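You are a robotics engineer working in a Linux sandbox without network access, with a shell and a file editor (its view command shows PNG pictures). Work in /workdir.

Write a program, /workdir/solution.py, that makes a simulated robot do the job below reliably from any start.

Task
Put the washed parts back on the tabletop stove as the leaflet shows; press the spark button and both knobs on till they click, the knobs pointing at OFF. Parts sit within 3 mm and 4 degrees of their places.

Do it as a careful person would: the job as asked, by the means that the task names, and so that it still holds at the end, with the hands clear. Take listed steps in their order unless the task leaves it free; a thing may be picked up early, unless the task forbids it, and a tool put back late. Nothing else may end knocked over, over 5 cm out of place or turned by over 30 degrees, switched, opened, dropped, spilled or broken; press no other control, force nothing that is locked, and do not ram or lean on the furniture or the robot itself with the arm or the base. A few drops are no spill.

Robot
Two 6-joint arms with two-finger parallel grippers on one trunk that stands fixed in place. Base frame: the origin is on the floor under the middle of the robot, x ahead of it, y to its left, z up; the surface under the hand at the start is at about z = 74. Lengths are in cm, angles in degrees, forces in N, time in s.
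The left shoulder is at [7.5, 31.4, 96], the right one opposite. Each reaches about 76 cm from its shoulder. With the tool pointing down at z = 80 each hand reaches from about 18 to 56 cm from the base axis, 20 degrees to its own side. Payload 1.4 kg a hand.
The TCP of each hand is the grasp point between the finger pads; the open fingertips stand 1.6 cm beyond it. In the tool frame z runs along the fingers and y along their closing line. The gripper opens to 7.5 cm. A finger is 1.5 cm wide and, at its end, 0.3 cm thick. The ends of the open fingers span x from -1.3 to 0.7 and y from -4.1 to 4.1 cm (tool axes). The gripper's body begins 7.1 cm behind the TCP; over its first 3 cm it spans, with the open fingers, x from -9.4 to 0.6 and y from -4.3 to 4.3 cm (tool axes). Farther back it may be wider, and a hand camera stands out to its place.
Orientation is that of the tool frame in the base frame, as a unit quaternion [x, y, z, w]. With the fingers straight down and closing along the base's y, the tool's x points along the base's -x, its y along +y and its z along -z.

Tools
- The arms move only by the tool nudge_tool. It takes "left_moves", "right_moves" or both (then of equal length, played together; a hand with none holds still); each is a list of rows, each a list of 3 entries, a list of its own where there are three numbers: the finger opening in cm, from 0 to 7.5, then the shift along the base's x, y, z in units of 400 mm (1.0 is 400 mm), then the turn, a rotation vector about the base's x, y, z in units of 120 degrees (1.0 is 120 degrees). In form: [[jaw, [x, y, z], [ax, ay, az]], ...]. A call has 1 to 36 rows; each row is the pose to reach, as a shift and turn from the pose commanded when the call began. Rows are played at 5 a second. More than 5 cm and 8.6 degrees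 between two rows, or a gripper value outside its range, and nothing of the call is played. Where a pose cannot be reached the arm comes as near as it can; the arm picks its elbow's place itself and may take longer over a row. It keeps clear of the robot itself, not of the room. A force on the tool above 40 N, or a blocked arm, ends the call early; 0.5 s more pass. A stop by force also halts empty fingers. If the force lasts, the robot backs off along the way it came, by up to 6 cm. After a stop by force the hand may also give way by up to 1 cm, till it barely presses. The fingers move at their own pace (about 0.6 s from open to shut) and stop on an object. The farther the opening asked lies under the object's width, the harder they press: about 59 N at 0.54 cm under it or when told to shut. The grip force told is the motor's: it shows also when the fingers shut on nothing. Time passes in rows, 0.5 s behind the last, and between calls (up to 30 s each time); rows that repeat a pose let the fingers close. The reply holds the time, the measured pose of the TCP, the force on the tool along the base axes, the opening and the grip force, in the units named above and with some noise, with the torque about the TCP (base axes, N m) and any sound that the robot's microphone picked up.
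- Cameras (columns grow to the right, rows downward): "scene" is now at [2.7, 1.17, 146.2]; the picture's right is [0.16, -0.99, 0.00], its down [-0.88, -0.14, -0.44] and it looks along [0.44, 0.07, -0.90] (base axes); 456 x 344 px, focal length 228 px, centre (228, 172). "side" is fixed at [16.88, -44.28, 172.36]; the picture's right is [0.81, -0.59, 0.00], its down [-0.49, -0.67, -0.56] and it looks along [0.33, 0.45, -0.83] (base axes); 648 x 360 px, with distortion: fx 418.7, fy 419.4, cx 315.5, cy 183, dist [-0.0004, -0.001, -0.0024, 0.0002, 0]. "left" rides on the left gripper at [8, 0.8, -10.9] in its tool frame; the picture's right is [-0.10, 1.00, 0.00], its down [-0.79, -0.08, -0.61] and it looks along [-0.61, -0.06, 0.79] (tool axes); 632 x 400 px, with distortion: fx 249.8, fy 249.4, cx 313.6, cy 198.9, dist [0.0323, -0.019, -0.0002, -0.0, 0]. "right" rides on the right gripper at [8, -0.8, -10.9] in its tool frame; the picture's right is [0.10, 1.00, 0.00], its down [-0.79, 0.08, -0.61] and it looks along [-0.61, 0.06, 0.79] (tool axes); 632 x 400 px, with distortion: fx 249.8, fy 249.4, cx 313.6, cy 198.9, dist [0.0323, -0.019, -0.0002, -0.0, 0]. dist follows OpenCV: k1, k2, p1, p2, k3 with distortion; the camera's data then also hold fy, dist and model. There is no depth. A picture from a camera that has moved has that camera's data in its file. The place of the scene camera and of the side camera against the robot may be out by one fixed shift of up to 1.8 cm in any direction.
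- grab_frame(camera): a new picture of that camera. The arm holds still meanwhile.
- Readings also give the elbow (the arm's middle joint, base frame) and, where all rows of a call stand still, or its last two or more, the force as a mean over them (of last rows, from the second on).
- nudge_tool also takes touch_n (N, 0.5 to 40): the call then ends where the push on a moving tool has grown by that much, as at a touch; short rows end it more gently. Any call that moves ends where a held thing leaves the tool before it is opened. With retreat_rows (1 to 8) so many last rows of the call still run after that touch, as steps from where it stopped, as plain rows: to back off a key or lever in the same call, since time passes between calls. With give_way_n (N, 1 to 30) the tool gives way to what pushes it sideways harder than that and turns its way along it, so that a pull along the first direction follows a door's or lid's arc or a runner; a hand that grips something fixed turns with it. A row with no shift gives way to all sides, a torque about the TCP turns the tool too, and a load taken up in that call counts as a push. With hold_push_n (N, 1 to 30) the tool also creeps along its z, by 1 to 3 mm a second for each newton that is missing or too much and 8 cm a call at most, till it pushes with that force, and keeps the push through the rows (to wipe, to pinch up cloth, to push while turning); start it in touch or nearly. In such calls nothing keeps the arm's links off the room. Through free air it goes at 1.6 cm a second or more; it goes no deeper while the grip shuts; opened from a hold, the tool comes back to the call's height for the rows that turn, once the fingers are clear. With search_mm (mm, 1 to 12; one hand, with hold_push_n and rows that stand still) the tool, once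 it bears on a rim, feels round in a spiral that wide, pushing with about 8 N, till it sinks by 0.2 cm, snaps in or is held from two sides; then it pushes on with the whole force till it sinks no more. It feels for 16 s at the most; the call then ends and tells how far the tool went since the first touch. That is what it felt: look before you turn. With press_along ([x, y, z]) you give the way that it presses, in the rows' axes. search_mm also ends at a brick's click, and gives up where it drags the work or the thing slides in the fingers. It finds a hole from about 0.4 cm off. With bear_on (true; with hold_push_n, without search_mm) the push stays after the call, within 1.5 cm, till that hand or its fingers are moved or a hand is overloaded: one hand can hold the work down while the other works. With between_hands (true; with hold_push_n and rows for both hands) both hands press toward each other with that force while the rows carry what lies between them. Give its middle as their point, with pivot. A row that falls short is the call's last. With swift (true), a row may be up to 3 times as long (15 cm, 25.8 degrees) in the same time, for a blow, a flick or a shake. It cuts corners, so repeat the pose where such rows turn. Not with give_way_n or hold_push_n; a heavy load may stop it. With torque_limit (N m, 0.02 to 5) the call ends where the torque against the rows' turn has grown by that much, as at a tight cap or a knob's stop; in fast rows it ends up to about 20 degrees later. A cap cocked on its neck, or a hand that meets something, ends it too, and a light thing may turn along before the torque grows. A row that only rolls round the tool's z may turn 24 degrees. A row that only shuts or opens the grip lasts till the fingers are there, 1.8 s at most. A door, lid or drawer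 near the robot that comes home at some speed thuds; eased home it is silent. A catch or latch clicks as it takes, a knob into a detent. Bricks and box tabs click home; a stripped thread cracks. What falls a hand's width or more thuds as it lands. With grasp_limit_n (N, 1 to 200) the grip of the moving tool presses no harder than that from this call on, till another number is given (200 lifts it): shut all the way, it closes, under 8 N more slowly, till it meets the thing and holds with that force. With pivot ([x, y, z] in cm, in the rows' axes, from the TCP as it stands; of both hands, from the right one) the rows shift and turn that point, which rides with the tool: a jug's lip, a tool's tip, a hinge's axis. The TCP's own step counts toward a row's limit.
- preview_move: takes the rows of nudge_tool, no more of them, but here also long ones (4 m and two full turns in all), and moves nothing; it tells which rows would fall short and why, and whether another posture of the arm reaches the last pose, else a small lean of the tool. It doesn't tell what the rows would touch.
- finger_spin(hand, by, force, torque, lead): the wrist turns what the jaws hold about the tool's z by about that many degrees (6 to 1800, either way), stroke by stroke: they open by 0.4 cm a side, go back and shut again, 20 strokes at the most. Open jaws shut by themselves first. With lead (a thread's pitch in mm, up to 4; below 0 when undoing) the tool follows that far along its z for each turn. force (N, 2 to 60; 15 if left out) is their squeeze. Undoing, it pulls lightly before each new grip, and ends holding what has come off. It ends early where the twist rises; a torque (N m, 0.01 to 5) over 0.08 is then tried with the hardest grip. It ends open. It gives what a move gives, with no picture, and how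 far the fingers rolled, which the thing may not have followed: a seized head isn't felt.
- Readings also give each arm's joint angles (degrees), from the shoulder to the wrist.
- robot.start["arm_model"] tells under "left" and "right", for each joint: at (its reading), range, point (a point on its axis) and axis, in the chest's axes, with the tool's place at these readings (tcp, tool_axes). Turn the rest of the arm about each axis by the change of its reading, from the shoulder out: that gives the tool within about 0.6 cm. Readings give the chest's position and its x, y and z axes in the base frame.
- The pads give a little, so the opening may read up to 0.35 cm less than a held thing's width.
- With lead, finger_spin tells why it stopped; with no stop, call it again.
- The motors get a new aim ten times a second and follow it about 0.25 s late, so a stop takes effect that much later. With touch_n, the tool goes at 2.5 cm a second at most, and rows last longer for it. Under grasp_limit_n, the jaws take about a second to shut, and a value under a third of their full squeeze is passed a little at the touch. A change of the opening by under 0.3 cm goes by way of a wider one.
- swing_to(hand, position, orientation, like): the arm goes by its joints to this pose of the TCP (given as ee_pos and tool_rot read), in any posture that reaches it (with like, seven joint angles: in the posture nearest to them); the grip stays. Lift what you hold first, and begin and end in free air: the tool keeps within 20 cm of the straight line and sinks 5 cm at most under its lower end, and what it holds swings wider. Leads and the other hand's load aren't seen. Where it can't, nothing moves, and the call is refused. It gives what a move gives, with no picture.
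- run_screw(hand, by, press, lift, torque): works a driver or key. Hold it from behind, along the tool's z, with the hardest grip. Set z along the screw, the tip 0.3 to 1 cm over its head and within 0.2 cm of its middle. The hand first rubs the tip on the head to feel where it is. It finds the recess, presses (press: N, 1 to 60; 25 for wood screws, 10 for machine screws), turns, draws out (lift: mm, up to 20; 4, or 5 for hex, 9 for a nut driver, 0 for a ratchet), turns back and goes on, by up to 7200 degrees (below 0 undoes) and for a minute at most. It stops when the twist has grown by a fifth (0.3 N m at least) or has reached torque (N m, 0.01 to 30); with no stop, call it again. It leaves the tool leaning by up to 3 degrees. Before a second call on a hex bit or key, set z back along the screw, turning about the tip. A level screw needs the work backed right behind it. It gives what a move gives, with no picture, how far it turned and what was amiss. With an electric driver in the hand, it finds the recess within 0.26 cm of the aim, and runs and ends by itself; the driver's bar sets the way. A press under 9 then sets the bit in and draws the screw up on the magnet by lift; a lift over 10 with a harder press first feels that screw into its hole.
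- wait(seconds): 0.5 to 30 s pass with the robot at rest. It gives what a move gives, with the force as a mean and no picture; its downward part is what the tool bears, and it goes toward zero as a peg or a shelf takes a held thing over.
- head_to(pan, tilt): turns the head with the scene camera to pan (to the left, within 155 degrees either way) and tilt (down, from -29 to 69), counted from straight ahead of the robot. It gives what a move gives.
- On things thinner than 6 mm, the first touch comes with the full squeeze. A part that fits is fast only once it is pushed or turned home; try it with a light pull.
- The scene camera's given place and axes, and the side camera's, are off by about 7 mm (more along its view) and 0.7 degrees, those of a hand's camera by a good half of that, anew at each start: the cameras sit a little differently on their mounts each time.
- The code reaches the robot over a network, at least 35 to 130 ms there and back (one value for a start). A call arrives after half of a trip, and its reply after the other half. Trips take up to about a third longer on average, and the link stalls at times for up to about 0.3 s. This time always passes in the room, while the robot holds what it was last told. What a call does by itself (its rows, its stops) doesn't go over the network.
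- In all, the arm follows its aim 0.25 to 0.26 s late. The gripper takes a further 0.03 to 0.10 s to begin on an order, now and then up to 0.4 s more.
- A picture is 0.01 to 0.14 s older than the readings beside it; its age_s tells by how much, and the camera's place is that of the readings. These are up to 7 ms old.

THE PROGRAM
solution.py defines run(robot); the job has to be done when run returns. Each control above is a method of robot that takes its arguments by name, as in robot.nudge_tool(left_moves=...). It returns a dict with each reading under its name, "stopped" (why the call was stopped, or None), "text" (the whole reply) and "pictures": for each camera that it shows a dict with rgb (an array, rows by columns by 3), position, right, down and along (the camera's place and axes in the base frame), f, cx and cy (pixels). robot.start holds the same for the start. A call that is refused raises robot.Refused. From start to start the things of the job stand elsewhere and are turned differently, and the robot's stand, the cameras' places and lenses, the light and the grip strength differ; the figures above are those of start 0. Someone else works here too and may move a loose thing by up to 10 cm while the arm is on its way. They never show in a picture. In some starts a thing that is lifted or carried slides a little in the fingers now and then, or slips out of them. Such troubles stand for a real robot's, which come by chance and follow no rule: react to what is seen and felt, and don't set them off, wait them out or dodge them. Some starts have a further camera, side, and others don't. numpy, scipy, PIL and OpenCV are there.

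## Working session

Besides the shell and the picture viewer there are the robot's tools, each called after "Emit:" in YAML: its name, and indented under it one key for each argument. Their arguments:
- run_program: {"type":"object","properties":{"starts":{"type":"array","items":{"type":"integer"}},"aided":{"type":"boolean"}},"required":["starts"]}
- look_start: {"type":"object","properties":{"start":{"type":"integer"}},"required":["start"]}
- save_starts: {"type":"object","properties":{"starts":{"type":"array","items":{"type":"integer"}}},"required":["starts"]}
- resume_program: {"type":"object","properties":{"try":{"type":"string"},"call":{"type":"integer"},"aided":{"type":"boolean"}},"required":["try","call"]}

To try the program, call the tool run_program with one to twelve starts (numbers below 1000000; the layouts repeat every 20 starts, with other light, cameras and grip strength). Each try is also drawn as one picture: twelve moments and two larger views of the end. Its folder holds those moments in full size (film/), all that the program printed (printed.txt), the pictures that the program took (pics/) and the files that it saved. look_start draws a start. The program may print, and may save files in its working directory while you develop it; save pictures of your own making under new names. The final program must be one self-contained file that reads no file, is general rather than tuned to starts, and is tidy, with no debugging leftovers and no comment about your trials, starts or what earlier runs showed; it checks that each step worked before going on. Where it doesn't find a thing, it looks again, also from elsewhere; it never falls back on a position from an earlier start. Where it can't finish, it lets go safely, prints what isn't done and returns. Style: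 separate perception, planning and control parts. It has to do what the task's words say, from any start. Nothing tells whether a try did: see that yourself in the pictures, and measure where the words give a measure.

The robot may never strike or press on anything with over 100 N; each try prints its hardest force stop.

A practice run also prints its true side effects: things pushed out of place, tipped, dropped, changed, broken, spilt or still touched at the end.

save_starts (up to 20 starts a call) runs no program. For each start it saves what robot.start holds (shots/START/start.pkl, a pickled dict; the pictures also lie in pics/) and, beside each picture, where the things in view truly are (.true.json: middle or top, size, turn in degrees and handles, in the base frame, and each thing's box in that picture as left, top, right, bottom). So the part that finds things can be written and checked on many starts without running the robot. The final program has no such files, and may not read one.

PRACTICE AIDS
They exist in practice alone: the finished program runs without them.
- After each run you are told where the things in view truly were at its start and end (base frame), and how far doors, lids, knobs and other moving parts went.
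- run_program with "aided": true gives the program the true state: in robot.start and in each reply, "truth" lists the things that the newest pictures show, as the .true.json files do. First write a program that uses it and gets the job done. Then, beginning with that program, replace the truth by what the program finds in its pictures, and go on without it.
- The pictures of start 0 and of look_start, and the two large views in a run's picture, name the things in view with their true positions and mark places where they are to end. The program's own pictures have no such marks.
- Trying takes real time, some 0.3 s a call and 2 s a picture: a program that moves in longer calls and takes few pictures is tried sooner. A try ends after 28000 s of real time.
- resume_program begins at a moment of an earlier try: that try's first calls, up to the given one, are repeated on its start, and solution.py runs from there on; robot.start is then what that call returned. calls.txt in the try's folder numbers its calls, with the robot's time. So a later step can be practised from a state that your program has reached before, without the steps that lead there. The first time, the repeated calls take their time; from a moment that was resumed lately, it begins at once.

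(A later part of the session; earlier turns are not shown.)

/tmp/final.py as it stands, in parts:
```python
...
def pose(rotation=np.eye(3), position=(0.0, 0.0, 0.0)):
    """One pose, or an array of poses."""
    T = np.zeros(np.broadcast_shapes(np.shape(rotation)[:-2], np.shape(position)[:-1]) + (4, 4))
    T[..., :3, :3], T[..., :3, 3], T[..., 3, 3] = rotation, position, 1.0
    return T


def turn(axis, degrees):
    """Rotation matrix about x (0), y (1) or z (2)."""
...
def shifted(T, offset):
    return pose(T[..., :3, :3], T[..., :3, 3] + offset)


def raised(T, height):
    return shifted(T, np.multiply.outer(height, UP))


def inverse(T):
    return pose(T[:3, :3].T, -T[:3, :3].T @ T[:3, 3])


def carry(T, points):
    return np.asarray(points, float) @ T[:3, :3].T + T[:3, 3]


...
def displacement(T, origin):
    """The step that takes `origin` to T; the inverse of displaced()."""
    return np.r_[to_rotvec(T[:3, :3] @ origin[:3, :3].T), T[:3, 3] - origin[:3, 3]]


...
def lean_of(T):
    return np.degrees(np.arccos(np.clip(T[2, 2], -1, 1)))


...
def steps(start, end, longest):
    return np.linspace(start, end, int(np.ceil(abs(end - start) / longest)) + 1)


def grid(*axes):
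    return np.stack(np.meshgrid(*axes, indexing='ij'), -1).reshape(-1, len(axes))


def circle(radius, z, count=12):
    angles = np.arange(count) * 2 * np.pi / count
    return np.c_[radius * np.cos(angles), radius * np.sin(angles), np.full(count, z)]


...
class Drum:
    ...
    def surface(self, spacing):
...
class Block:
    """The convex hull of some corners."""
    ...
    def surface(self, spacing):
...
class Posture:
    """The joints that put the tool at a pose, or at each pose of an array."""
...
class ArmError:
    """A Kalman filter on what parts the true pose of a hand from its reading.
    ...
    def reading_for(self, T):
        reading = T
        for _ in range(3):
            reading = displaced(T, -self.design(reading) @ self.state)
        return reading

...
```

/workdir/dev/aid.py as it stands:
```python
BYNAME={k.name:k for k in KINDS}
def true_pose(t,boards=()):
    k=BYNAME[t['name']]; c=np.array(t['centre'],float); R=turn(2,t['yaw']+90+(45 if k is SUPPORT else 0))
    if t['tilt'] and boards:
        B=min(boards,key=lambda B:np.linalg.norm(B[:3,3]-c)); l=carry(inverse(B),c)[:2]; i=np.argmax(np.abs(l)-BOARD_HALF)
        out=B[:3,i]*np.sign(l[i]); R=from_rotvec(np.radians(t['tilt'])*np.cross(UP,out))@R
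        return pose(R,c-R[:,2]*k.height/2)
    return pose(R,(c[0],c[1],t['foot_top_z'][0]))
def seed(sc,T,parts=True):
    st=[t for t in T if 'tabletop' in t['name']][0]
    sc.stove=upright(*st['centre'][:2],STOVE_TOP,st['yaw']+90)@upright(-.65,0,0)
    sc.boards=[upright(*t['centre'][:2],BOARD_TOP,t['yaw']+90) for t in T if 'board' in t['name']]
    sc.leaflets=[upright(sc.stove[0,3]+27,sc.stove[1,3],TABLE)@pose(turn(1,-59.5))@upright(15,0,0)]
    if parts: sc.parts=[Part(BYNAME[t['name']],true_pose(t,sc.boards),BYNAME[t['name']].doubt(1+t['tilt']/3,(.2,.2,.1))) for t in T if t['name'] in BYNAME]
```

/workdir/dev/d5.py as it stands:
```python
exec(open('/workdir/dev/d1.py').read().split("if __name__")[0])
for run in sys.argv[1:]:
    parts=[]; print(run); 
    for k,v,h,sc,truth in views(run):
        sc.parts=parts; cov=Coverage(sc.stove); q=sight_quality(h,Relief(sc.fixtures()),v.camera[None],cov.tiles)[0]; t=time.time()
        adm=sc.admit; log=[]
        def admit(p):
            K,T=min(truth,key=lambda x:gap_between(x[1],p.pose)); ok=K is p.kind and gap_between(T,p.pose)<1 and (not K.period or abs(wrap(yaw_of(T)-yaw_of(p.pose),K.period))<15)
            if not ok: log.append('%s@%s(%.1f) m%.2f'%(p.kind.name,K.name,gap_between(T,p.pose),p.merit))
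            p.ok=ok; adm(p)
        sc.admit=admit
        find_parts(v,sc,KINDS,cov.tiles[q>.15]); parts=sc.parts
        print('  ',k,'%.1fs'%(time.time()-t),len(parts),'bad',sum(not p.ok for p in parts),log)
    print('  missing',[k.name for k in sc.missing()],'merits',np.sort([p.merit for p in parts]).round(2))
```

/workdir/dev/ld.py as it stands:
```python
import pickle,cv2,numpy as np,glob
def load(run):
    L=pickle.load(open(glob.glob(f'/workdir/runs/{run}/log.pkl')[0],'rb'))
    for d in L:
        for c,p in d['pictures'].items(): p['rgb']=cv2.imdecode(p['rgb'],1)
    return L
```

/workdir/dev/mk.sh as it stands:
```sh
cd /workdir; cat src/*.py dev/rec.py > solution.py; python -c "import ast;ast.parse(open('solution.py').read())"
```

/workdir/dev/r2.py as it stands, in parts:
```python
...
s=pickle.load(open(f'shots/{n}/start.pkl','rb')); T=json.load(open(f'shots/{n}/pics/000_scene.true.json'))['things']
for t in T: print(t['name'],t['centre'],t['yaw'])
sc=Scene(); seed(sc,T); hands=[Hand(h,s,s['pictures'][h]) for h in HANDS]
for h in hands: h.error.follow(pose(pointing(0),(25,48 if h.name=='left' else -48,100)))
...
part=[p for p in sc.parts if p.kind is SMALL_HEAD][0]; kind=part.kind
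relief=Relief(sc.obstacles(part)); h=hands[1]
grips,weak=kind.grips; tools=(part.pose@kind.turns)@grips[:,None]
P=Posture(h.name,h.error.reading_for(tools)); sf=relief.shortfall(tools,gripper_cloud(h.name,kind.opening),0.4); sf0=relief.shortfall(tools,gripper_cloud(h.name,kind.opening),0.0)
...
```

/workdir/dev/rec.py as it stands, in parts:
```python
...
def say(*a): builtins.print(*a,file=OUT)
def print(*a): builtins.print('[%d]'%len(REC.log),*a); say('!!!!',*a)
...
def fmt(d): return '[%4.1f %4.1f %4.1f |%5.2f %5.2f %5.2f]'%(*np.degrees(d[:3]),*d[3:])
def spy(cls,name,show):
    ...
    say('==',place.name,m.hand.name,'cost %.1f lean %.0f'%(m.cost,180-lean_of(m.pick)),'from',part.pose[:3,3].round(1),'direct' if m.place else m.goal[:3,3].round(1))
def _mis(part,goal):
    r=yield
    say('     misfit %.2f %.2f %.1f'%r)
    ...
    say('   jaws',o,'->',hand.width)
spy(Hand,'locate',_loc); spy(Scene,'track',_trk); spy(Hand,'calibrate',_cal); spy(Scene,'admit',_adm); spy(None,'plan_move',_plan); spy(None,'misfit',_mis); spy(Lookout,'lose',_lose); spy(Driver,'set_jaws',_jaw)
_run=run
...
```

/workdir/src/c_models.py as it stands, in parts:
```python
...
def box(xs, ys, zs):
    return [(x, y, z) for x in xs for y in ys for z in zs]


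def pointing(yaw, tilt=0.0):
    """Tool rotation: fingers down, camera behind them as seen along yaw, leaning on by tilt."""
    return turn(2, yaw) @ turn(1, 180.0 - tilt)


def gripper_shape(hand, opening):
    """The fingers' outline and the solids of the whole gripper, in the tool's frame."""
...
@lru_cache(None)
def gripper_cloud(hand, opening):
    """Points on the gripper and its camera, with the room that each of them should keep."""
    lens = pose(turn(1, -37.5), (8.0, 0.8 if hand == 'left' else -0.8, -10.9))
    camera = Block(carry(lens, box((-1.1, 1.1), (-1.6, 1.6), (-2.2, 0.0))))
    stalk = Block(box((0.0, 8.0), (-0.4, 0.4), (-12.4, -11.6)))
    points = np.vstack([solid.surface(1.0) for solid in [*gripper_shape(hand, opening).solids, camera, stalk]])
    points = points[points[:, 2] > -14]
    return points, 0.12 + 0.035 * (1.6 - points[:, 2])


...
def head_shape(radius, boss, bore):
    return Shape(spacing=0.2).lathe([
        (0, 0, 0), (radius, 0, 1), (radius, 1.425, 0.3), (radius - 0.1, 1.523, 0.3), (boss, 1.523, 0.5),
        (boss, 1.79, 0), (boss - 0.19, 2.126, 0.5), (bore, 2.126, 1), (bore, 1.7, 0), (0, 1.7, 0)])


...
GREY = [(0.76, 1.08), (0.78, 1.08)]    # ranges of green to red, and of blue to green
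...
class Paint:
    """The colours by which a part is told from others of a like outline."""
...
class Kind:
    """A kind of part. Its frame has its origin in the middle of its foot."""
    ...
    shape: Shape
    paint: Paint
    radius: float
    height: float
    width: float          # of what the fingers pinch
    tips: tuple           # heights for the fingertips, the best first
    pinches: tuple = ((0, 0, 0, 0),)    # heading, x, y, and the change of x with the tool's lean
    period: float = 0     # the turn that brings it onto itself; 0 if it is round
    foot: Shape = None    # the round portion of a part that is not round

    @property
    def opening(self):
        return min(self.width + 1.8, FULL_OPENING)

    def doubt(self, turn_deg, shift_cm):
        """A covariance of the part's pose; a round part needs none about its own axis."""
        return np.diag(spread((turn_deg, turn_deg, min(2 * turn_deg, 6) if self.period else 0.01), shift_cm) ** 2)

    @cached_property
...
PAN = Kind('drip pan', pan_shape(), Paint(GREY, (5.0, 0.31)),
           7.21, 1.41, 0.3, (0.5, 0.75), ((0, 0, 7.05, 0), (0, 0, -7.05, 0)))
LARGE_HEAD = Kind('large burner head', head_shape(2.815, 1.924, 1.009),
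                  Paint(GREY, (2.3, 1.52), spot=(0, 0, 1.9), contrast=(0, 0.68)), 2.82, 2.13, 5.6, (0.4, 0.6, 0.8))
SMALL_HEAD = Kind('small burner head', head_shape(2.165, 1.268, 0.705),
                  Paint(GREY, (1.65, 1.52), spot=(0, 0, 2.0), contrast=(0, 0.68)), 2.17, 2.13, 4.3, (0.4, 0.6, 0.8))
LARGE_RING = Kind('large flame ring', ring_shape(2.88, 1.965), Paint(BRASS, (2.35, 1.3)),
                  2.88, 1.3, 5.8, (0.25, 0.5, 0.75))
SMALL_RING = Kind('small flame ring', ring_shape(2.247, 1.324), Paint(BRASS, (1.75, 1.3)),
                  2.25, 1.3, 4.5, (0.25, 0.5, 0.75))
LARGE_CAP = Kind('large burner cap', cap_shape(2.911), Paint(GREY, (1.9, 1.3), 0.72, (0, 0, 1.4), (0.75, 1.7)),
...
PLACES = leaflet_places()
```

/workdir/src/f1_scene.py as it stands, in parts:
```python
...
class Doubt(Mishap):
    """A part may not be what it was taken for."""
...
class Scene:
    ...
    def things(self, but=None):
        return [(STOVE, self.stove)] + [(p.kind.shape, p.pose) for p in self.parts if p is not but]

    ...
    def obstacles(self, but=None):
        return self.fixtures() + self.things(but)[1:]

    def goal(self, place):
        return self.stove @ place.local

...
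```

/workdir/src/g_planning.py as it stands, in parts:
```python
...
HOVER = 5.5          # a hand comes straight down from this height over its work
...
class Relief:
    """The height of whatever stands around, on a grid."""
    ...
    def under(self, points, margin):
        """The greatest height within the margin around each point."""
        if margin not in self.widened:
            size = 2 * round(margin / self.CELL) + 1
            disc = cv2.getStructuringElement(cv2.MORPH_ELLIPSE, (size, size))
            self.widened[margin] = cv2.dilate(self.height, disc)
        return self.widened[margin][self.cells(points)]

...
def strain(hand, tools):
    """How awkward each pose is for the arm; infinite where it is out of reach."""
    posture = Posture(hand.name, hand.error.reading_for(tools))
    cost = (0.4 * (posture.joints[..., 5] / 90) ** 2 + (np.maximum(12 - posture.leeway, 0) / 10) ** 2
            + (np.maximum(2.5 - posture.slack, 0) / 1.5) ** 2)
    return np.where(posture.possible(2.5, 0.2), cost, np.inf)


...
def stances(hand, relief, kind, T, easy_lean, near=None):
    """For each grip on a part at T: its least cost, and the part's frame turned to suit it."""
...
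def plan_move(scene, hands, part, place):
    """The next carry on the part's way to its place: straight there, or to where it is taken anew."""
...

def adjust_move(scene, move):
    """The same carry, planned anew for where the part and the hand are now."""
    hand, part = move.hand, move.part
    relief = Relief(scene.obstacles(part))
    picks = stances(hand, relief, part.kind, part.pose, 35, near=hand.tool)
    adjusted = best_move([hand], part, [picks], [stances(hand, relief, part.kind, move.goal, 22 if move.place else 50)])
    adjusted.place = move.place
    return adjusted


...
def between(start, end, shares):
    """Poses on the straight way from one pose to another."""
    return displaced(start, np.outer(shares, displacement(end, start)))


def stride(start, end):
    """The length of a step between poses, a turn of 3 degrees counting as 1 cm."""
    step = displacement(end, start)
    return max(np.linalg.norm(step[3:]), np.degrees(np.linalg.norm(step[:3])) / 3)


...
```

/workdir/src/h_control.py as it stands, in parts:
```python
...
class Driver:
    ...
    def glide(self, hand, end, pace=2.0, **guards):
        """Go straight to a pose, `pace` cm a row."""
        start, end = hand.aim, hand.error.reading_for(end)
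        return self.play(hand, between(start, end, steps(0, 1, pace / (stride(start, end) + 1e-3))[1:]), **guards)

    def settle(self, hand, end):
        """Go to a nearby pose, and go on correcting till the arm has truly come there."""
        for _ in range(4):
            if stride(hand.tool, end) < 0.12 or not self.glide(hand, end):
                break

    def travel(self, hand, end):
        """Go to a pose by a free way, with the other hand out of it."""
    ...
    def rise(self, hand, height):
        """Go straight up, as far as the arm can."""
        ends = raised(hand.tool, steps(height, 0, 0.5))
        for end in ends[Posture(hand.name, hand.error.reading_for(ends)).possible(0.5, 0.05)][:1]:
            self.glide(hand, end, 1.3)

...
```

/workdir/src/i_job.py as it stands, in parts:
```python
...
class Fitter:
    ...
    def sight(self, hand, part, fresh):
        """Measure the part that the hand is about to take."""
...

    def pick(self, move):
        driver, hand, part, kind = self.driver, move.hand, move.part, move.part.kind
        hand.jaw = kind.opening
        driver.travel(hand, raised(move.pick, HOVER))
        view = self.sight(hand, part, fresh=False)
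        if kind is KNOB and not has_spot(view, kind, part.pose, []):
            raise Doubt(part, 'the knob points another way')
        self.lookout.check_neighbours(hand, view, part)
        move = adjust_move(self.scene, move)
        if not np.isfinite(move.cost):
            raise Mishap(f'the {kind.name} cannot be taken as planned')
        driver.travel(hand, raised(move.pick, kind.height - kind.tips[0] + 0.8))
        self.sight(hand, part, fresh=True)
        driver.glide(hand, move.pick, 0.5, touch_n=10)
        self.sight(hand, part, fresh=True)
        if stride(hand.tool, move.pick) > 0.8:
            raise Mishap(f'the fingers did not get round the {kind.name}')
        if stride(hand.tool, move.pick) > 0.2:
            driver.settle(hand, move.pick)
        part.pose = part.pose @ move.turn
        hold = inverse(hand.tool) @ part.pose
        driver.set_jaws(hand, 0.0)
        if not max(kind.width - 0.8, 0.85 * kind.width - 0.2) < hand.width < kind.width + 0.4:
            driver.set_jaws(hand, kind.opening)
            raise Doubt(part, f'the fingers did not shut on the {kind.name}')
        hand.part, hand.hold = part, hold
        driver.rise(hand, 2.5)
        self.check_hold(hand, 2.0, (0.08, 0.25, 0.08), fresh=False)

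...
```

```bash
cd /workdir && cat > dev/r3.py <<'EOF'
exec(open('/workdir/dev/ba.py').read()); exec(open('/workdir/dev/aid.py').read())
E=ArmError('right'); C=np.array([68.5,-3.5,74.0])
def sdf(P):
    q=np.abs(P-[50.05,8,74.])-(np.array([13,19,6.6])-.89)
    return np.minimum(np.linalg.norm(np.maximum(q,0),axis=-1)+np.minimum(q.max(-1),0)-.89,P[...,2]-74+.0)
def dense(op):
    lens = pose(turn(1, -37.5), (8.0, -0.8, -10.9))
    camera = Block(carry(lens, box((-1.1, 1.1), (-1.6, 1.6), (-2.2, 0.0)))); stalk = Block(box((0.0, 8.0), (-0.4, 0.4), (-12.4, -11.6)))
    p=np.vstack([s.surface(.5) for s in [*gripper_shape('right',op).solids,camera,stalk]]); return p[(p[:,2]>-14)&(p[:,2]<.5)&((p[:,0]>-1)|(np.abs(p[:,1])>op/2+1))]
for name,op,z,shorts,rolls in (('body',5.3,.8,(0,.7,1.3),range(-15,16,5)),('boss',3.6,1.65,(0,.5),range(-15,16,5)),('bore',0,1.75,(0,),range(-60,61,10)),('top near',0,1.52,(1.7,),range(-60,61,10))):
    cl=dense(op); rows=[]
    for tilt in np.arange(36,60,2):
      for yaw in range(10,70,5):
        for roll in rolls:
          for sh in shorts:
            R=pointing(yaw,tilt)@turn(2,roll); tip=R@[.35,0,1.6]
            T=pose(R,C+[0,0,z+.25]-tip-turn(2,yaw)@[sh,0,0]); P=Posture('right',E.reading_for(T))
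            if P.slack>0.0: rows.append((sdf(carry(T,cl)).min(),P.slack,tilt,yaw,roll,sh))
    print(name)
    for r in sorted(rows,reverse=True)[:5]: print('  ',np.round(r,2))
EOF
python dev/r3.py
```

```text
body
   [-0.68  0.31 48.   40.   15.    0.  ]
   [-0.68  0.27 46.   40.   15.    0.7 ]
   [-0.76  0.98 50.   40.   15.    0.  ]
   [-0.79  0.38 50.   45.   15.    0.  ]
   [-0.84  0.07 44.   35.   10.    0.7 ]
boss
   [ 0.04  0.38 50.   45.   15.    0.  ]
   [-0.05  0.16 48.   45.   15.    0.5 ]
   [-0.1  0.4 48.  40.  10.   0. ]
   [-0.12  0.28 52.   50.   15.    0.  ]
   [-0.15  1.02 52.   45.   15.    0.  ]
bore
   [ 0.64  0.46 58.   55.   30.    0.  ]
   [ 0.64  0.12 52.   50.   20.    0.  ]
   [ 0.44  0.7  54.   50.   20.    0.  ]
   [ 0.42  0.32 56.   55.   20.    0.  ]
   [ 0.3   0.52 50.   45.   10.    0.  ]
top near
   [ 0.53  0.4  54.   55.   40.    1.7 ]
   [ 0.51  0.02 58.   60.   40.    1.7 ]
   [ 0.47  0.02 48.   50.   30.    1.7 ]
   [ 0.34  0.13 52.   55.   30.    1.7 ]
   [ 0.32  0.9  56.   55.   40.    1.7 ]
```

```bash
cd /workdir && python - <<'EOF'
s=open('dev/r3.py').read()
i=s.index("for name,op")
s=s[:i]+'''
for name,op,z,off in (('bore',0,1.75,(0,0)),('top near',0,1.52,(-.9,-1.4)),('boss far side',0,1.6,(0.3,1.7)),('body far side',0,.5,(0.5,2.6))):
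    cl=dense(op)[::2]; rows=[]
    G=grid(np.arange(40,82,3),np.arange(10,95,5),np.arange(-110,111,10))
    R=np.array([pointing(y,t)@turn(2,r) for t,y,r in G]); T=pose(R,C+[*off,z+.25]-R@[0.05,0,1.6]); P=Posture('right',E.reading_for(T))
    for i in np.flatnonzero((P.slack>0)&(P.leeway>2)):
        pl=carry(T[i],cl); rows.append((min(sdf(pl[cl[:,2]<-.8]).min(),P.slack[i]),sdf(pl[cl[:,2]<-.8]).min(),P.slack[i],P.leeway[i],*G[i]))
    print(name)
    for r in sorted(rows,reverse=True)[:5]: print('  ',np.round(r,2))
'''
open('dev/r4.py','w').write(s)
EOF
python dev/r4.py
```

```text
bore
   [ 0.34  0.34  0.65 30.01 58.   55.   30.  ]
   [ 0.32  0.4   0.32 24.45 52.   50.   20.  ]
   [ 0.24  0.26  0.24 22.84 55.   55.   20.  ]
   [ 0.2   0.2   0.39 25.87 49.   45.   10.  ]
   [ 0.11  0.11  1.17 36.22 55.   50.   20.  ]
top near
   [ 0.38  0.38  0.4  26.04 61.   60.   60.  ]
   [ 0.24  0.24  0.39 25.84 49.   50.   30.  ]
   [ 0.2   0.2   0.2  21.59 73.   65.   70.  ]
   [ 0.19  0.19  0.8  31.99 55.   55.   40.  ]
   [ 0.18  0.18  0.28 23.67 52.   55.   30.  ]
boss far side
   [-0.12 -0.12  0.31 24.23 58.   55.   20.  ]
   [-0.35 -0.35  0.75 31.32 55.   50.   10.  ]
   [-0.44 -0.44  0.33 24.76 49.   40.    0.  ]
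   [-0.46 -0.46  1.32 37.74 52.   40.    0.  ]
   [-0.46 -0.46  0.85 32.61 52.   45.    0.  ]
body far side
   [-1.06 -1.06  0.25 23.12 55.   50.   10.  ]
   [-1.17 -1.17  0.22 22.32 58.   55.   10.  ]
   [-1.17 -1.17  0.34 24.97 52.   45.    0.  ]
   [ -1.28  -1.28   0.1   19.02  49.    40.   -10.  ]
   [-1.31 -1.31  1.05 34.89 58.   50.   10.  ]
```

```bash
cd /workdir && cat dev/d1.py | head -30; (OMP_NUM_THREADS=1 timeout 560 python dev/d5.py 008_start1 008_start10 008_start13 > v/d5a.txt 2>&1 &  OMP_NUM_THREADS=1 timeout 560 python dev/d5.py 008_start16 008_start6 008_start9 > v/d5b.txt 2>&1; wait); cut -c1-220 v/d5a.txt v/d5b.txt
```

```text
exec(open('/workdir/dev/ba.py').read()); exec(open('/workdir/dev/aid.py').read())
import time
def views(run):
    L=load(run); tr=Scene(); seed(tr,L[0]['truth'])
    for k,d in enumerate(L):
        if 'note' in d:
            n=d['note']; v=View(d['pictures'][n['hand']]); v.camera=n['camera']; v.screens=[(gripper_shape(n['hand'],n['width']),inverse(n['mount']))]
            h=Hand(n['hand'],L[0],L[0]['pictures'][n['hand']]); h.mount=n['mount']
            sc=Scene(); sc.stove=n['stove']; sc.boards=n['boards']; G=sc.stove@inverse(tr.stove); sc.leaflets=[G@tr.leaflets[0]]
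            yield k,v,h,sc,[(p.kind,G@p.pose) for p in tr.parts]
if __name__=='__main__':
  out=[]
  for run in sys.argv[2:]:
    for k,v,h,sc,truth in views(run):
        cov=Coverage(sc.stove); q=sight_quality(h,Relief(sc.fixtures()),v.camera[None],cov.tiles)[0]; t=time.time(); t1=0
        for kind in KINDS.values():
            for p,s in candidates(v,kind,cov.tiles[q>.15]):
                t0=time.time(); f=fit_part(v,sc,kind,p,[(STOVE,sc.stove)]); t1+=time.time()-t0
                K,T=min(truth,key=lambda x:gap_between(x[1],f.pose))
                out.append(dict(run=run,k=k,kind=kind.name,scan=s,point=p,pose=f.pose,sup=f.support,seen=f.seen,near=K.name,T=T,gap=gap_between(T,f.pose),full=v.trace(kind.shape.facing(inverse(inverse(v.camera)@f.pose)[:3,3]),inverse(v.camera)@f.pose)[2].sum()))
        print(run,k,(q>.15).sum(),len(out),'%.1f %.1f'%(time.time()-t-t1,t1),end='; ',flush=True)
  pickle.dump(out,open(sys.argv[1],'wb'))
008_start1
   8 11.1s 8 bad 0 []
   10 7.3s 8 bad 0 []
   12 5.2s 8 bad 0 []
   14 4.1s 10 bad 0 []
   16 6.6s 10 bad 0 []
   18 4.3s 10 bad 0 []
   20 7.4s 11 bad 0 []
   24 8.8s 11 bad 0 []
   26 4.1s 11 bad 0 []
   29 1.6s 11 bad 0 []
   31 6.5s 13 bad 0 []
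   33 9.2s 13 bad 0 []
   35 7.8s 13 bad 0 []
   37 4.1s 13 bad 0 []
  missing [] merits [0.73 1.26 1.28 1.38 1.4  1.43 1.45 1.46 1.46 1.49 1.51 1.52 1.54]
008_start10
   8 11.7s 6 bad 0 []
   10 3.4s 6 bad 0 []
   12 3.7s 6 bad 0 []
   14 5.2s 10 bad 0 []
   16 4.4s 10 bad 0 []
   18 2.9s 10 bad 0 []
   20 4.5s 10 bad 0 []
   24 5.6s 10 bad 0 []
   26 1.1s 10 bad 0 []
   29 1.2s 10 bad 0 []
   31 5.4s 12 bad 0 ['small flame ring@large flame ring(0.5) m0.96']
   33 5.0s 12 bad 0 []
   35 3.0s 12 bad 0 []
   38 5.2s 12 bad 0 ['small burner cap@stove knob(0.2) m1.05']
  missing ['small burner head'] merits [1.14 1.33 1.43 1.43 1.43 1.47 1.48 1.49 1.49 1.52 1.52 1.54]
008_start13
   8 10.1s 6 bad 0 []
   10 4.9s 7 bad 0 []
   12 6.0s 8 bad 1 ['stove knob@large flame ring(21.6) m0.75', 'stove knob@large flame ring(20.0) m0.74']
   14 3.9s 10 bad 1 []
   16 6.3s 10 bad 0 []
   18 5.5s 10 bad 0 []
   20 4.5s 10 bad 0 []
   23 7.0s 10 bad 0 ['small burner cap@stove knob(0.4) m1.00']
   25 4.4s 10 bad 0 []
   27 1.2s 10 bad 0 []
   29 5.6s 13 bad 0 []
   31 4.9s 13 bad 0 ['small flame ring@large flame ring(0.9) m1.07']
   33 8.2s 13 bad 0 []
   35 3.7s 13 bad 0 []
  missing [] merits [1.2  1.23 1.29 1.35 1.36 1.37 1.39 1.4  1.41 1.42 1.54 1.56 1.57]
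008_start16
   8 10.1s 4 bad 0 []
   10 3.8s 4 bad 0 []
   12 3.0s 4 bad 0 []
   14 5.3s 8 bad 0 []
   16 4.5s 8 bad 0 []
   18 3.7s 8 bad 0 []
   20 5.4s 9 bad 0 []
   24 15.1s 10 bad 0 ['large flame ring@small flame ring(0.5) m0.86', 'small burner cap@large burner cap(0.7) m0.99', 'stove knob@stove knob(0.1) m1.29']
   26 1.6s 10 bad 0 []
   29 1.1s 10 bad 0 []
   31 4.7s 13 bad 0 []
   33 3.3s 13 bad 0 []
   35 7.0s 13 bad 0 []
   38 3.2s 13 bad 0 []
  missing [] merits [1.37 1.39 1.45 1.48 1.48 1.48 1.49 1.5  1.52 1.55 1.56 1.57 1.57]
008_start6
   8 10.1s 6 bad 1 ['stove knob@stove knob(0.0) m1.23', 'stove knob@stove knob(0.0) m1.19']
   10 8.1s 7 bad 1 []
   12 3.2s 7 bad 1 []
   14 4.0s 9 bad 1 []
   16 6.2s 10 bad 1 []
   18 7.5s 10 bad 1 []
   21 5.3s 10 bad 0 []
   25 13.3s 11 bad 1 ['small burner cap@stove knob(0.7) m0.99', 'small burner cap@large burner cap(8.1) m1.09', 'small burner cap@large flame ring(15.8) m0.71', 'stove knob@stove knob(0.1) m1.04']
   27 3.1s 11 bad 1 []
   29 1.6s 11 bad 1 []
   31 2.8s 13 bad 1 []
   33 8.0s 13 bad 1 ['small flame ring@large flame ring(0.8) m0.67', 'large burner cap@small burner cap(0.7) m0.55']
   35 8.2s 13 bad 1 []
   37 3.6s 13 bad 1 []
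  missing [] merits [1.09 1.1  1.31 1.34 1.44 1.46 1.46 1.49 1.5  1.51 1.53 1.54 1.57]
008_start9
   8 11.4s 6 bad 0 ['small flame ring@large flame ring(0.7) m1.00']
   10 6.2s 8 bad 0 []
   12 4.8s 8 bad 0 []
   14 6.2s 10 bad 0 []
   16 4.1s 10 bad 0 []
   18 2.7s 10 bad 0 []
   20 5.7s 10 bad 0 []
   23 11.3s 11 bad 0 []
   25 5.1s 11 bad 0 []
   27 1.5s 11 bad 0 []
   29 6.2s 13 bad 0 []
   31 10.0s 13 bad 0 []
   33 5.7s 13 bad 0 []
   35 5.2s 13 bad 0 []
  missing [] merits [1.32 1.33 1.35 1.48 1.49 1.51 1.51 1.52 1.54 1.54 1.57 1.57 1.62]
```

```bash
cd /workdir && python - <<'EOF'
def sub(fn,a,b,n=1):
    s=open(fn).read(); assert s.count(a)>=1,(fn,a); assert n==0 or s.count(a)==n,(fn,a,s.count(a)); open(fn,'w').write(s.replace(a,b))
f='src/c_models.py'
sub(f,'''    foot: Shape = None    # the round portion of a part that is not round
''','''    foot: Shape = None    # the round portion of a part that is not round
    hollow: float = None  # the height for fingertips that catch in its bore
''')
sub(f,'''LARGE_HEAD = Kind('large burner head', head_shape(2.815, 1.924, 1.009),
                  Paint(GREY, (2.3, 1.52), spot=(0, 0, 1.9), contrast=(0, 0.68)), 2.82, 2.13, 5.6, (0.4, 0.6, 0.8))
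SMALL_HEAD = Kind('small burner head', head_shape(2.165, 1.268, 0.705),
                  Paint(GREY, (1.65, 1.52), spot=(0, 0, 2.0), contrast=(0, 0.68)), 2.17, 2.13, 4.3, (0.4, 0.6, 0.8))
''','''LARGE_HEAD = Kind('large burner head', head_shape(2.815, 1.924, 1.009),
                  Paint(GREY, (2.3, 1.52), spot=(0, 0, 1.9), contrast=(0, 0.68)),
                  2.82, 2.13, 5.6, (0.4, 0.6, 0.8), hollow=1.4)
SMALL_HEAD = Kind('small burner head', head_shape(2.165, 1.268, 0.705),
                  Paint(GREY, (1.65, 1.52), spot=(0, 0, 2.0), contrast=(0, 0.68)),
                  2.17, 2.13, 4.3, (0.4, 0.6, 0.8), hollow=1.55)
''')
sub(f,"2.88, 1.3, 5.8, (0.25, 0.5, 0.75))","2.88, 1.3, 5.8, (0.25, 0.5, 0.75), hollow=0.4)")
sub(f,"2.25, 1.3, 4.5, (0.25, 0.5, 0.75))","2.25, 1.3, 4.5, (0.25, 0.5, 0.75), hollow=0.5)")
f='src/g_planning.py'
sub(f,'''def adjust_move(scene, move):''','''def hooking(hand, relief, part):
    """The cost and the pose of the best way to set the shut fingertips in the part's bore."""
    angles = grid(range(-90, 91, 5), range(30, 63, 2), range(-30, 31, 10))
    rotations = np.array([pointing(yaw, tilt) @ turn(2, roll) for yaw, tilt, roll in angles])
    tools = pose(rotations, carry(part.pose, (0, 0, part.kind.hollow)) - rotations @ (0.45, 0, 1.55))
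    cost = strain(hand, tools) + strain(hand, raised(tools, HOVER)) + (angles[:, 2] / 40) ** 2
    left = np.isfinite(cost)
    shortfall = relief.shortfall(tools[left], gripper_cloud(hand.name, 0.0), 0.2)
    cost[left] += np.where(shortfall < 1.2, 5 * np.maximum(shortfall, -0.2), np.inf)
    return cost.min(), tools[cost.argmin()]


def plan_drag(scene, hands, part):
    """The hand, its pose in the part's frame and the shift that draw a part to where it can be taken."""
    kind, relief, options = part.kind, Relief(scene.obstacles(part)), []
    for hand in hands if kind.hollow else ():
        cost, tool = hooking(hand, relief, part)
        cloud = gripper_cloud(hand.name, 0.0)
        for shift in np.vstack([circle(length, 0) for length in (4, 7, 10)]) if np.isfinite(cost) else ():
            way = np.outer(steps(0, 1, 0.2), shift)
            ground = relief.under(carry(part.pose, circle(kind.radius, 0)) + way[1:, None], 0.4)
            shortfall = relief.shortfall(shifted(tool, way), cloud, 0.2)
            if ground.max() < part.pose[2, 3] + 0.4 and shortfall.max() < max(shortfall[0], 0) + 0.15:
                pick_cost = stances(hand, relief, kind, shifted(part.pose, shift), 35)[0].min()
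                options.append((cost + strain(hand, shifted(tool, way)).max() + pick_cost,
                                hand, inverse(part.pose) @ tool, shift))
    options = [option for option in options if np.isfinite(option[0])]
    if not options:
        raise Doubt(part, f'the {kind.name} is out of reach')
    return min(options, key=lambda option: option[0])[1:]


def adjust_move(scene, move):''')
f='src/i_job.py'
sub(f,'''    def pick(self, move):''','''    def draw_in(self, part):
        """Draw a part that cannot be taken where it lies to a better spot, with the fingertips in its bore."""
        driver = self.driver
        hand, hook, shift = plan_drag(self.scene, driver.hands, part)
        hand.jaw = 0.0
        driver.travel(hand, raised(part.pose @ hook, HOVER))
        self.sight(hand, part, fresh=False)
        for height in (2.5, 1.2, 1.0):
            driver.settle(hand, raised(part.pose @ hook, height), touch_n=10)
            self.sight(hand, part, fresh=True)
        driver.glide(hand, part.pose @ hook, 0.3, touch_n=8)
        driver.glide(hand, shifted(part.pose @ hook, shift), 0.6)
        driver.rise(hand, HOVER)
        part.pose = shifted(part.pose, shift)
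        self.sight(hand, part, fresh=False)

    def pick(self, move):''')
sub(f,'''                    if not np.isfinite(move.cost):
                        raise Doubt(move.part, f'the {place.kind.name} is out of reach')
                    fitter.pick(move)
''','''                    if not np.isfinite(move.cost):
                        fitter.draw_in(move.part)
                        continue
                    fitter.pick(move)
''')
f='src/h_control.py'
sub(f,'''    def settle(self, hand, end):''','''    def settle(self, hand, end, **guards):''')
sub(f,"or not self.glide(hand, end):","or not self.glide(hand, end, **guards):")
EOF
python - <<'EOF'
s=open('/workdir/dev/r2.py').read()
s=s[:s.index('grips,weak')].replace("for t in T: print(t['name'],t['centre'],t['yaw'])\n","")+'''
import time; t=time.time()
for p in sc.parts:
    if p.kind in (PAN,LARGE_HEAD): p.pose=sc.goal([q for q in PLACES if q.kind is p.kind][p.pose[1,3]<0 and p.kind is PAN]); p.place=True
relief=Relief(sc.obstacles(part))
c,T=hooking(h,relief,part); print(c,T,Posture('right',h.error.reading_for(T)).slack,relief.shortfall(T,gripper_cloud('right',0.0),0.2),180-lean_of(T),np.degrees(np.arctan2(T[1,2],T[0,2])))
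hand,hook,shift=plan_drag(sc,hands,part); print(hand.name,shift,time.time()-t)
part.pose=shifted(part.pose,shift); m=plan_move(sc,hands,part,PLACES[3]); print(m.cost,180-lean_of(m.pick),m.place)
exec(open('/workdir/dev/r3.py').read().split('for name')[0].split('\\n',1)[1]); print(sdf(carry(T,dense(0))).min())
'''
open('/workdir/dev/r5.py','w').write(s)
EOF
cd /workdir; python dev/r5.py
```

```text
Traceback (most recent call last):
  File "/workdir/dev/r5.py", line 14, in <module>
    if p.kind in (PAN,LARGE_HEAD): p.pose=sc.goal([q for q in PLACES if q.kind is p.kind][p.pose[1,3]<0 and p.kind is PAN]); p.place=True
                                                  ~~~~~~~~~~~~~~~~~~~~~~~~~~~~~~~~~~~~~~~^^^^^^^^^^^^^^^^^^^^^^^^^^^^^^^^^
TypeError: list indices must be integers or slices, not numpy.bool
```

```bash
cd /workdir && sed -i 's/\[p.pose\[1,3\]<0 and p.kind is PAN\]/[int(p.pose[1,3]<0 and p.kind is PAN)]/' dev/r5.py && python dev/r5.py
```

```text
5.695218490893385 [[-0.435 -0.707  0.557 67.832]
 [-0.435  0.707  0.557 -4.168]
 [-0.788  0.    -0.616 76.859]
 [ 0.     0.     0.     1.   ]] 1.4147284909746531 0.8686240844726569 52.0 44.99999999999999Traceback (most recent call last):
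  File "/workdir/dev/r5.py", line 17, in <module>
    hand,hook,shift=plan_drag(sc,hands,part); print(hand.name,shift,time.time()-t)
                    ~~~~~~~~~^^^^^^^^^^^^^^^
  File "/workdir/src/g_planning.py", line 163, in plan_drag
    raise Doubt(part, f'the {kind.name} is out of reach')
Doubt: the small burner head is out of reach
```

```bash
cd /workdir && python - <<'EOF'
s=open('/workdir/dev/r5.py').read()
i=s.index('hand,hook,shift')
s=s[:i]+'''
exec(open('/workdir/dev/r3.py').read().split('for name')[0].split('\\n',1)[1]); print('true clearance',sdf(carry(T,dense(0))).min())
cloud=gripper_cloud('right',0.0); kind=part.kind
for shift in np.vstack([circle(length, 0) for length in (4, 7, 10,13)]):
    if shift[1]>-1: continue
    way = np.outer(steps(0, 1, 0.2), shift)
    ground = relief.under(carry(part.pose, circle(kind.radius, 0)) + way[1:, None], 0.4)
    print(shift.round(1),ground.max(),relief.shortfall(shifted(T, way), cloud, 0.2).round(1),strain(h, shifted(T, way)).max().round(1),stances(h, relief, kind, shifted(part.pose, shift), 35)[0].min().round(1))
'''
open('/workdir/dev/r6.py','w').write(s)
EOF
python dev/r6.py
```

```text
5.695218490893385 [[-0.435 -0.707  0.557 67.832]
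 [-0.435  0.707  0.557 -4.168]
 [-0.788  0.    -0.616 76.859]
 [ 0.     0.     0.     1.   ]] 1.4147284909746531 0.8686240844726569 52.0 44.99999999999999
true clearance -0.5014933065679673
[-3.5 -2.   0. ] 80.6 [0.9 2.  2.6 2.6 2.6 3.3] 0.5 inf
[-2.  -3.5  0. ] 74.0 [0.9 1.5 2.  2.6 2.6 2.6] 0.5 inf
[-0. -4.  0.] 74.0 [0.9 1.1 0.9 1.1 1.1 0.9] 0.5 inf
[ 2.  -3.5  0. ] 74.0 [0.9 1.4 0.6 0.5 0.9 0.4] 1.9 inf
[ 3.5 -2.   0. ] 74.0 [ 0.9  1.1  0.9 -0.4  0.4 -0.9] inf inf
[-6.1 -3.5  0. ] 80.6 [0.9 1.8 3.1 3.8 4.5 5.3] 0.5 inf
[-3.5 -6.1  0. ] 80.6 [0.9 2.  2.6 2.6 2.2 3.8] 0.5 inf
[-0. -7.  0.] 74.0 [ 0.9  1.   1.1  1.1  0.5 -1. ] 0.5 inf
[ 3.5 -6.1  0. ] 74.0 [ 0.9  1.1  0.9 -0.  -0.  -1. ] inf 3.8
[ 6.1 -3.5  0. ] 74.0 [ 0.9  0.9  0.4 -1.  -1.  -1. ] inf inf
[-8.7 -5.   0. ] 81.979 [0.9 2.1 3.3 5.3 5.3 5.3] 0.5 inf
[-5.  -8.7  0. ] 80.6 [ 0.9  2.   2.6  2.9  4.5 -1. ] 0.5 5.0
[ -0. -10.   0.] 74.6 [ 0.9  0.9  0.9 -0.  -1.  -1. ] 0.5 2.5
[ 5.  -8.7  0. ] 74.0 [ 0.9  0.4  0.4 -1.  -1.  -1. ] inf 4.1
[ 8.7 -5.   0. ] 78.50397 [ 0.9  0.6 -0.9 -1.  -1.  -0.5] inf inf
[-11.3  -6.5   0. ] 81.979 [0.9 2.6 4.9 5.3 5.3 5.3] 0.5 inf
[ -6.5 -11.3   0. ] 80.6 [ 0.9  1.5  3.1  3.1 -1.   1. ] 0.5 2.3
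[ -0. -13.   0.] 74.6 [ 0.9  1.   1.1 -1.  -1.  -1. ] 0.5 2.4
[  6.5 -11.3   0. ] 74.0 [ 0.9  0.5  0.4 -1.  -1.  -1. ] inf 5.8
[11.3 -6.5  0. ] 82.616295 [ 0.9  0.4 -1.  -1.  -0.1  4. ] inf inf
```

```bash
cd /workdir && python - <<'EOF'
s=open('/workdir/dev/r5.py').read()
i=s.index('c,T=hooking')
s=s[:i]+'''
exec(open('/workdir/dev/r3.py').read().split('for name')[0].split('\\n',1)[1]); kind=part.kind
angles = grid(range(30, 71, 5), range(40, 63, 2), range(-40, 41, 10))
rotations = np.array([pointing(yaw, tilt) @ turn(2, roll) for yaw, tilt, roll in angles])
tools = pose(rotations, carry(part.pose, (0, 0, part.kind.hollow)) - rotations @ (0.45, 0, 1.55))
P=Posture('right',h.error.reading_for(tools)); d=dense(0); cloud=gripper_cloud('right',0.0)
rows=[(sdf(carry(tools[i],d)).min(),relief.shortfall(tools[i],cloud,0.2),relief.shortfall(tools[i],cloud,0.4),relief.shortfall(tools[i],(d,0),0.2),P.slack[i],*angles[i],*d[sdf(carry(tools[i],d)).argmin()]) for i in np.flatnonzero(P.slack>.1)]
for r in sorted(rows,reverse=True)[:14]: print(np.round(r,2))
for a in (255,270,285,300):
  line=[]
  for l in range(5,13):
    shift=turn(2,a)@[l,0,0]; way = np.outer(steps(0, 1, 0.1), shift)
    ground = relief.under(carry(part.pose, circle(kind.radius, 0)) + way[1:, None], 0.2)
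    line.append('%d: %.1f %.1f'%(l,ground.max(),stances(h, relief, kind, shifted(part.pose, shift), 35)[0].min()))
  print(a,' | '.join(line))
'''
open('/workdir/dev/r6.py','w').write(s)
EOF
python dev/r6.py
```

```text
[ 0.38  0.66  0.66  0.07  0.34 55.   58.   30.    0.7   2.96 -6.2 ]
[ 0.21  0.84  0.84  0.48  0.6  50.   54.   20.    0.7   2.96 -6.2 ]
[ 0.11  0.83  0.94  0.47  0.43 45.   50.   10.    0.66  2.56 -5.84]
[ 0.09  0.77  0.77  0.35  0.22 55.   56.   20.    0.7   3.4  -6.2 ]
[-0.02  1.02  1.02  0.66  1.15 50.   56.   20.    0.7   2.96 -6.2 ]
[-0.03  1.01  1.01  0.65  0.37 50.   52.   10.    0.7   2.96 -6.2 ]
[ -0.05   1.24   1.24   0.65   0.81  55.    60.    30.    10.21  -2.4  -11.98]
[ -0.05   4.07   4.26   3.53   0.98  40.    50.    10.     8.87   0.8  -10.23]
[-0.06  0.44  1.31  0.74  0.11 45.   48.    0.    0.66  2.56 -5.84]
[ -0.07   1.66   3.46   2.07   0.18  35.    46.     0.     7.13   0.8  -11.57]
[ -0.09   3.57   3.76   3.03   0.3   40.    48.    10.     8.87   0.8  -10.23]
[-0.12  1.01  1.01  0.65  1.06 45.   52.   10.    0.66  2.56 -5.84]
[-0.14  0.97  1.21  0.56  0.73 55.   58.   20.    0.7   3.4  -6.2 ]
[-0.14  5.17  5.36  4.62  1.96 45.   56.   20.    0.66  2.56 -5.84]
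255 5: 74.0 inf | 6: 74.0 inf | 7: 74.0 inf | 8: 74.6 inf | 9: 74.6 5.6 | 10: 74.6 3.8 | 11: 74.6 2.8 | 12: 74.6 2.6
270 5: 74.0 inf | 6: 74.0 inf | 7: 74.0 inf | 8: 74.6 inf | 9: 74.6 3.7 | 10: 74.6 2.5 | 11: 74.6 2.1 | 12: 74.6 2.4
285 5: 74.0 inf | 6: 74.0 inf | 7: 74.0 inf | 8: 74.0 5.7 | 9: 74.0 3.2 | 10: 74.0 3.1 | 11: 74.0 2.6 | 12: 74.0 2.1
300 5: 74.0 inf | 6: 74.0 inf | 7: 74.0 3.8 | 8: 74.0 4.1 | 9: 74.0 4.1 | 10: 74.0 4.1 | 11: 74.0 4.5 | 12: 74.0 5.1
```

```bash
cd /workdir && python - <<'EOF'
def sub(fn,a,b,n=1):
    s=open(fn).read(); assert s.count(a)>=1,(fn,a); assert n==0 or s.count(a)==n,(fn,a,s.count(a)); open(fn,'w').write(s.replace(a,b))
f='src/c_models.py'
sub(f,"def gripper_cloud(hand, opening):","def gripper_cloud(hand, opening, spacing=1.0):")
sub(f,"solid.surface(1.0) for","solid.surface(spacing) for")
sub(f,"hollow=1.55","hollow=1.7"); sub(f,"hollow=1.4","hollow=1.6")
f='src/g_planning.py'
s=open(f).read(); i=s.index('def hooking('); j=s.index('def adjust_move(')
s=s[:i]+'''def hook_cost(hand, relief, tools):
    """The cost of each pose of the shut gripper, where it may all but graze things."""
    cost = strain(hand, tools)
    left = np.isfinite(cost)
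    shortfall = relief.shortfall(tools[left], (gripper_cloud(hand.name, 0.0, 0.5)[0], 0.0), 0.2)
    cost[left] += np.where(shortfall < 0.9, 4 * np.maximum(shortfall + 1, 0), np.inf)
    return cost


def hook_pose(hand, relief, point, near=None):
    """The best tool pose with the shut fingertips at a point."""
    angles = grid(range(-75, 76, 5), range(30, 63, 2), range(-30, 31, 10))
    rotations = np.array([pointing(yaw, tilt) @ turn(2, roll) for yaw, tilt, roll in angles])
    tools = pose(rotations, point - rotations @ (0.45, 0, 1.55))
    cost = hook_cost(hand, relief, tools) + strain(hand, raised(tools, HOVER)) + (angles[:, 2] / 40) ** 2
    if near is not None:
        cost += 8 * np.linalg.norm(rotations - near[:3, :3], axis=(1, 2))
    return tools[cost.argmin()]


def plan_drag(scene, hands, part):
    """How to draw a part by its bore to where it can be taken: the hand, its first and last pose, the shift."""
    kind, relief = part.kind, Relief(scene.obstacles(part))
    shifts = [shift for length in range(4, 13) for shift in circle(length, 0, 24) if kind.hollow and (relief.under(
        carry(part.pose, circle(kind.radius, 0)) + np.outer(steps(0.2, 1, 0.1), shift)[:, None], 0.2)
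        < part.pose[2, 3] + 0.4).all()]
    options = [(stances(hand, relief, kind, shifted(part.pose, shift), 35)[0].min() + 0.1 * np.linalg.norm(shift),
                hand, shift) for hand in hands for shift in shifts]
    for cost, hand, shift in sorted(options, key=lambda option: option[0])[:12]:
        bore = carry(part.pose, (0, 0, kind.hollow))
        first = hook_pose(hand, relief, bore)
        last = hook_pose(hand, relief, bore + shift, first)
        if np.isfinite(cost + hook_cost(hand, relief, between(first, last, steps(0, 1, 0.1))).max()):
            return hand, inverse(part.pose) @ first, inverse(part.pose) @ last, shift
    raise Doubt(part, f'the {kind.name} is out of reach')


'''+s[j:]
open(f,'w').write(s)
f='src/i_job.py'
sub(f,"hand, hook, shift = plan_drag","hand, hook, end, shift = plan_drag")
sub(f,"driver.glide(hand, shifted(part.pose @ hook, shift), 0.6)","driver.glide(hand, part.pose @ end, 0.6)")
s=open('/workdir/dev/r5.py').read()
i=s.index('c,T=hooking')
s=s[:i]+'''
hand,a,b,shift=plan_drag(sc,hands,part); print(hand.name,shift,time.time()-t)
exec(open('/workdir/dev/r3.py').read().split('for name')[0].split('\\n',1)[1])
for T in between(part.pose@a,part.pose@b,steps(0,1,.1)): print(np.round([sdf(carry(T,dense(0))).min(),Posture('right',h.error.reading_for(T)).slack,180-lean_of(T),np.degrees(np.arctan2(T[1,2],T[0,2]))],2))
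part.pose=shifted(part.pose,shift); m=plan_move(sc,hands,part,PLACES[3]); print(m.cost,180-lean_of(m.pick),m.place)
'''
open('/workdir/dev/r5.py','w').write(s)
EOF
python dev/r5.py
```

```text
right [  3.106 -11.591   0.   ] 21.361204385757446
[-0.12  1.69 58.   50.  ]
[-0.01  1.82 57.51 48.57]
[ 0.1   1.93 57.03 47.13]
[ 0.23  2.02 56.58 45.67]
[ 0.4   2.1  56.14 44.19]
[ 0.73  2.17 55.73 42.69]
[ 1.12  2.22 55.34 41.18]
[ 1.23  2.25 54.97 39.66]
[ 1.33  2.26 54.62 38.12]
[ 1.44  2.26 54.3  36.57]
[ 1.54  2.25 54.   35.  ]
7.27782813450168 50.0 None
```

```bash
cd /workdir && sed -i 's/np.where(shortfall < 0.9, 4 \* np.maximum(shortfall + 1, 0), np.inf)/np.where(shortfall < 0.9, 6 * np.maximum(shortfall + 0.5, 0) ** 2, np.inf)/' src/g_planning.py && python dev/r5.py && python - <<'EOF'
s=open('/workdir/dev/rec.py').read()
s=s.replace("def _mis(part,goal):","def _drag(scene,hands,part):\n    r=yield\n    T=part.pose@r[1]; say('== DRAG',r[0].name,r[3].round(1),'lean %.0f slack %.2f'%(180-lean_of(T),Posture(r[0].name,r[0].error.reading_for(T)).slack))\ndef _swung(hand,view,scene):\n    r=yield\n    say('     SWUNG?',r,[round(f.support,2) for f in FITS])\ndef _trav(d,hand,end):\n    yield\n    if stride(hand.tool,end)>0.9: say('   travel miss',fmt(displacement(hand.tool,end)),'slack %.2f'%Posture(hand.name,hand.error.reading).slack)\ndef _mis(part,goal):")
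s=s.replace("spy(Hand,'locate',_loc);","spy(None,'plan_drag',_drag); spy(Hand,'find_swung',_swung); spy(Driver,'travel',_trav); spy(Hand,'locate',_loc);")
open('/workdir/dev/rec.py','w').write(s)
EOF
sh dev/mk.sh; cat src/*.py > v/clean.py; python dev/lint.py v/clean.py | head -20; OMP_NUM_THREADS=1 python dev/plan0.py 8 9 11 12 13 2>&1 | cut -c1-700
```

```text
right [  3.106 -11.591   0.   ] 23.70283794403076
[ 0.5   0.35 58.   55.  ]
[ 0.62  0.56 57.7  53.54]
[ 0.74  0.75 57.43 52.07]
[ 0.81  0.93 57.17 50.58]
[ 0.84  1.09 56.94 49.09]
[ 0.87  1.24 56.73 47.59]
[ 0.9   1.36 56.54 46.09]
[ 0.93  1.48 56.37 44.57]
[ 0.95  1.57 56.22 43.05]
[ 0.96  1.66 56.1  41.53]
[ 0.98  1.72 56.   40.  ]
7.27782813450168 50.0 None
unused param at in flanks
unused param thickness in prism
unused param ys in box
unused param zs in box
unused param spacing in gripper_cloud
unused local shorts in grips
unused local x in grips
unused local y in grips
unused local slide in grips
unused local contact in grips
unused local lowest in grips
unused param T in measure_edges
unused param T in outline_of
unused local to_camera in outline_of
unused param but in landmarks
unused param but in things
unused param kind in loose
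unused local clash in admit
unused param view in find_swung
unused param scene in find_swung
layout 8 13
  Ldrip pan: l0/0.0 | Rdrip pan: r6/0.5 | Llarge head: l10/0.3 | Rsmall head: r20/1.2 | Llarge flame: r0/2.2>(32,3,81) l0/0.0 | Rsmall flame: l15/0.6 | Llarge cap: l0/0.0 | Rsmall cap: r10/0.4 | Lpan support: l0/0.1 | Rpan support: r5/0.2 | Lstove knob: l5/3.4>(26,36,75) l0/0.4 | Rstove knob: r0/0.4 | spark button: r5/0.1 17.4s
layout 9 13
  Ldrip pan: l5/0.1 | Rdrip pan: r2/0.7 | Llarge head: l20/1.2 | Rsmall head: r45/5.2>(57,-29,75) r15/0.6 | Llarge flame: r0/2.6>(37,-2,81) l10/0.3 | Rsmall flame: l30/2.6 | Llarge cap: l10/0.3 | Rsmall cap: r15/0.7 | Lpan support: l0/0.1 | Rpan support: r3/0.1 | Lstove knob: l0/0.6 | Rstove knob: r0/0.1 | spark button: r5/0.1 16.1s
layout 11 13
  Ldrip pan: l0/0.0 | Rdrip pan: r5/0.4 | Llarge head: l10/0.3 | Rsmall head: r10/0.4 | Llarge flame: r5/2.3>(32,3,81) l0/0.0 | Rsmall flame: l15/0.7 | Llarge cap: l0/0.1 | Rsmall cap: r20/1.5 | Lpan support: l0/0.1 | Rpan support: r5/0.2 | Lstove knob: l5/1.4 | Rstove knob: l0/1.6 | spark button: r5/0.1 12.3s
layout 12 13
  Ldrip pan: l30/2.7 | Rdrip pan: r30/3.5 | Llarge head: l35/3.6 | Rsmall head: r40/4.6 | Llarge flame: r20/3.4>(42,4,81) l10/0.5 | Rsmall flame: l20/1.3 | Llarge cap: l15/0.7 | Rsmall cap: l25/1.8 | Lpan support: l5/0.2 | Rpan support: r26/2.9 | Lstove knob: l0/0.0 | Rstove knob: r20/2.5 | spark button: r15/2.6>(42,4,81) l5/0.1 13.3s
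layout 13 13
  Ldrip pan: l0/0.0 | Rdrip pan: r0/0.0 | Llarge head: l0/0.0 | Rsmall head: r15/0.7 | Llarge flame: r25/1.8 | Rsmall flame: l15/0.6 | Llarge cap: l0/0.0 | Rsmall cap: r5/0.2 | Lpan support: l0/0.0 | Rpan support: r5/0.0 | Lstove knob: l0/0.4 | Rstove knob: r5/0.2 | spark button: r0/0.0 11.9s
```

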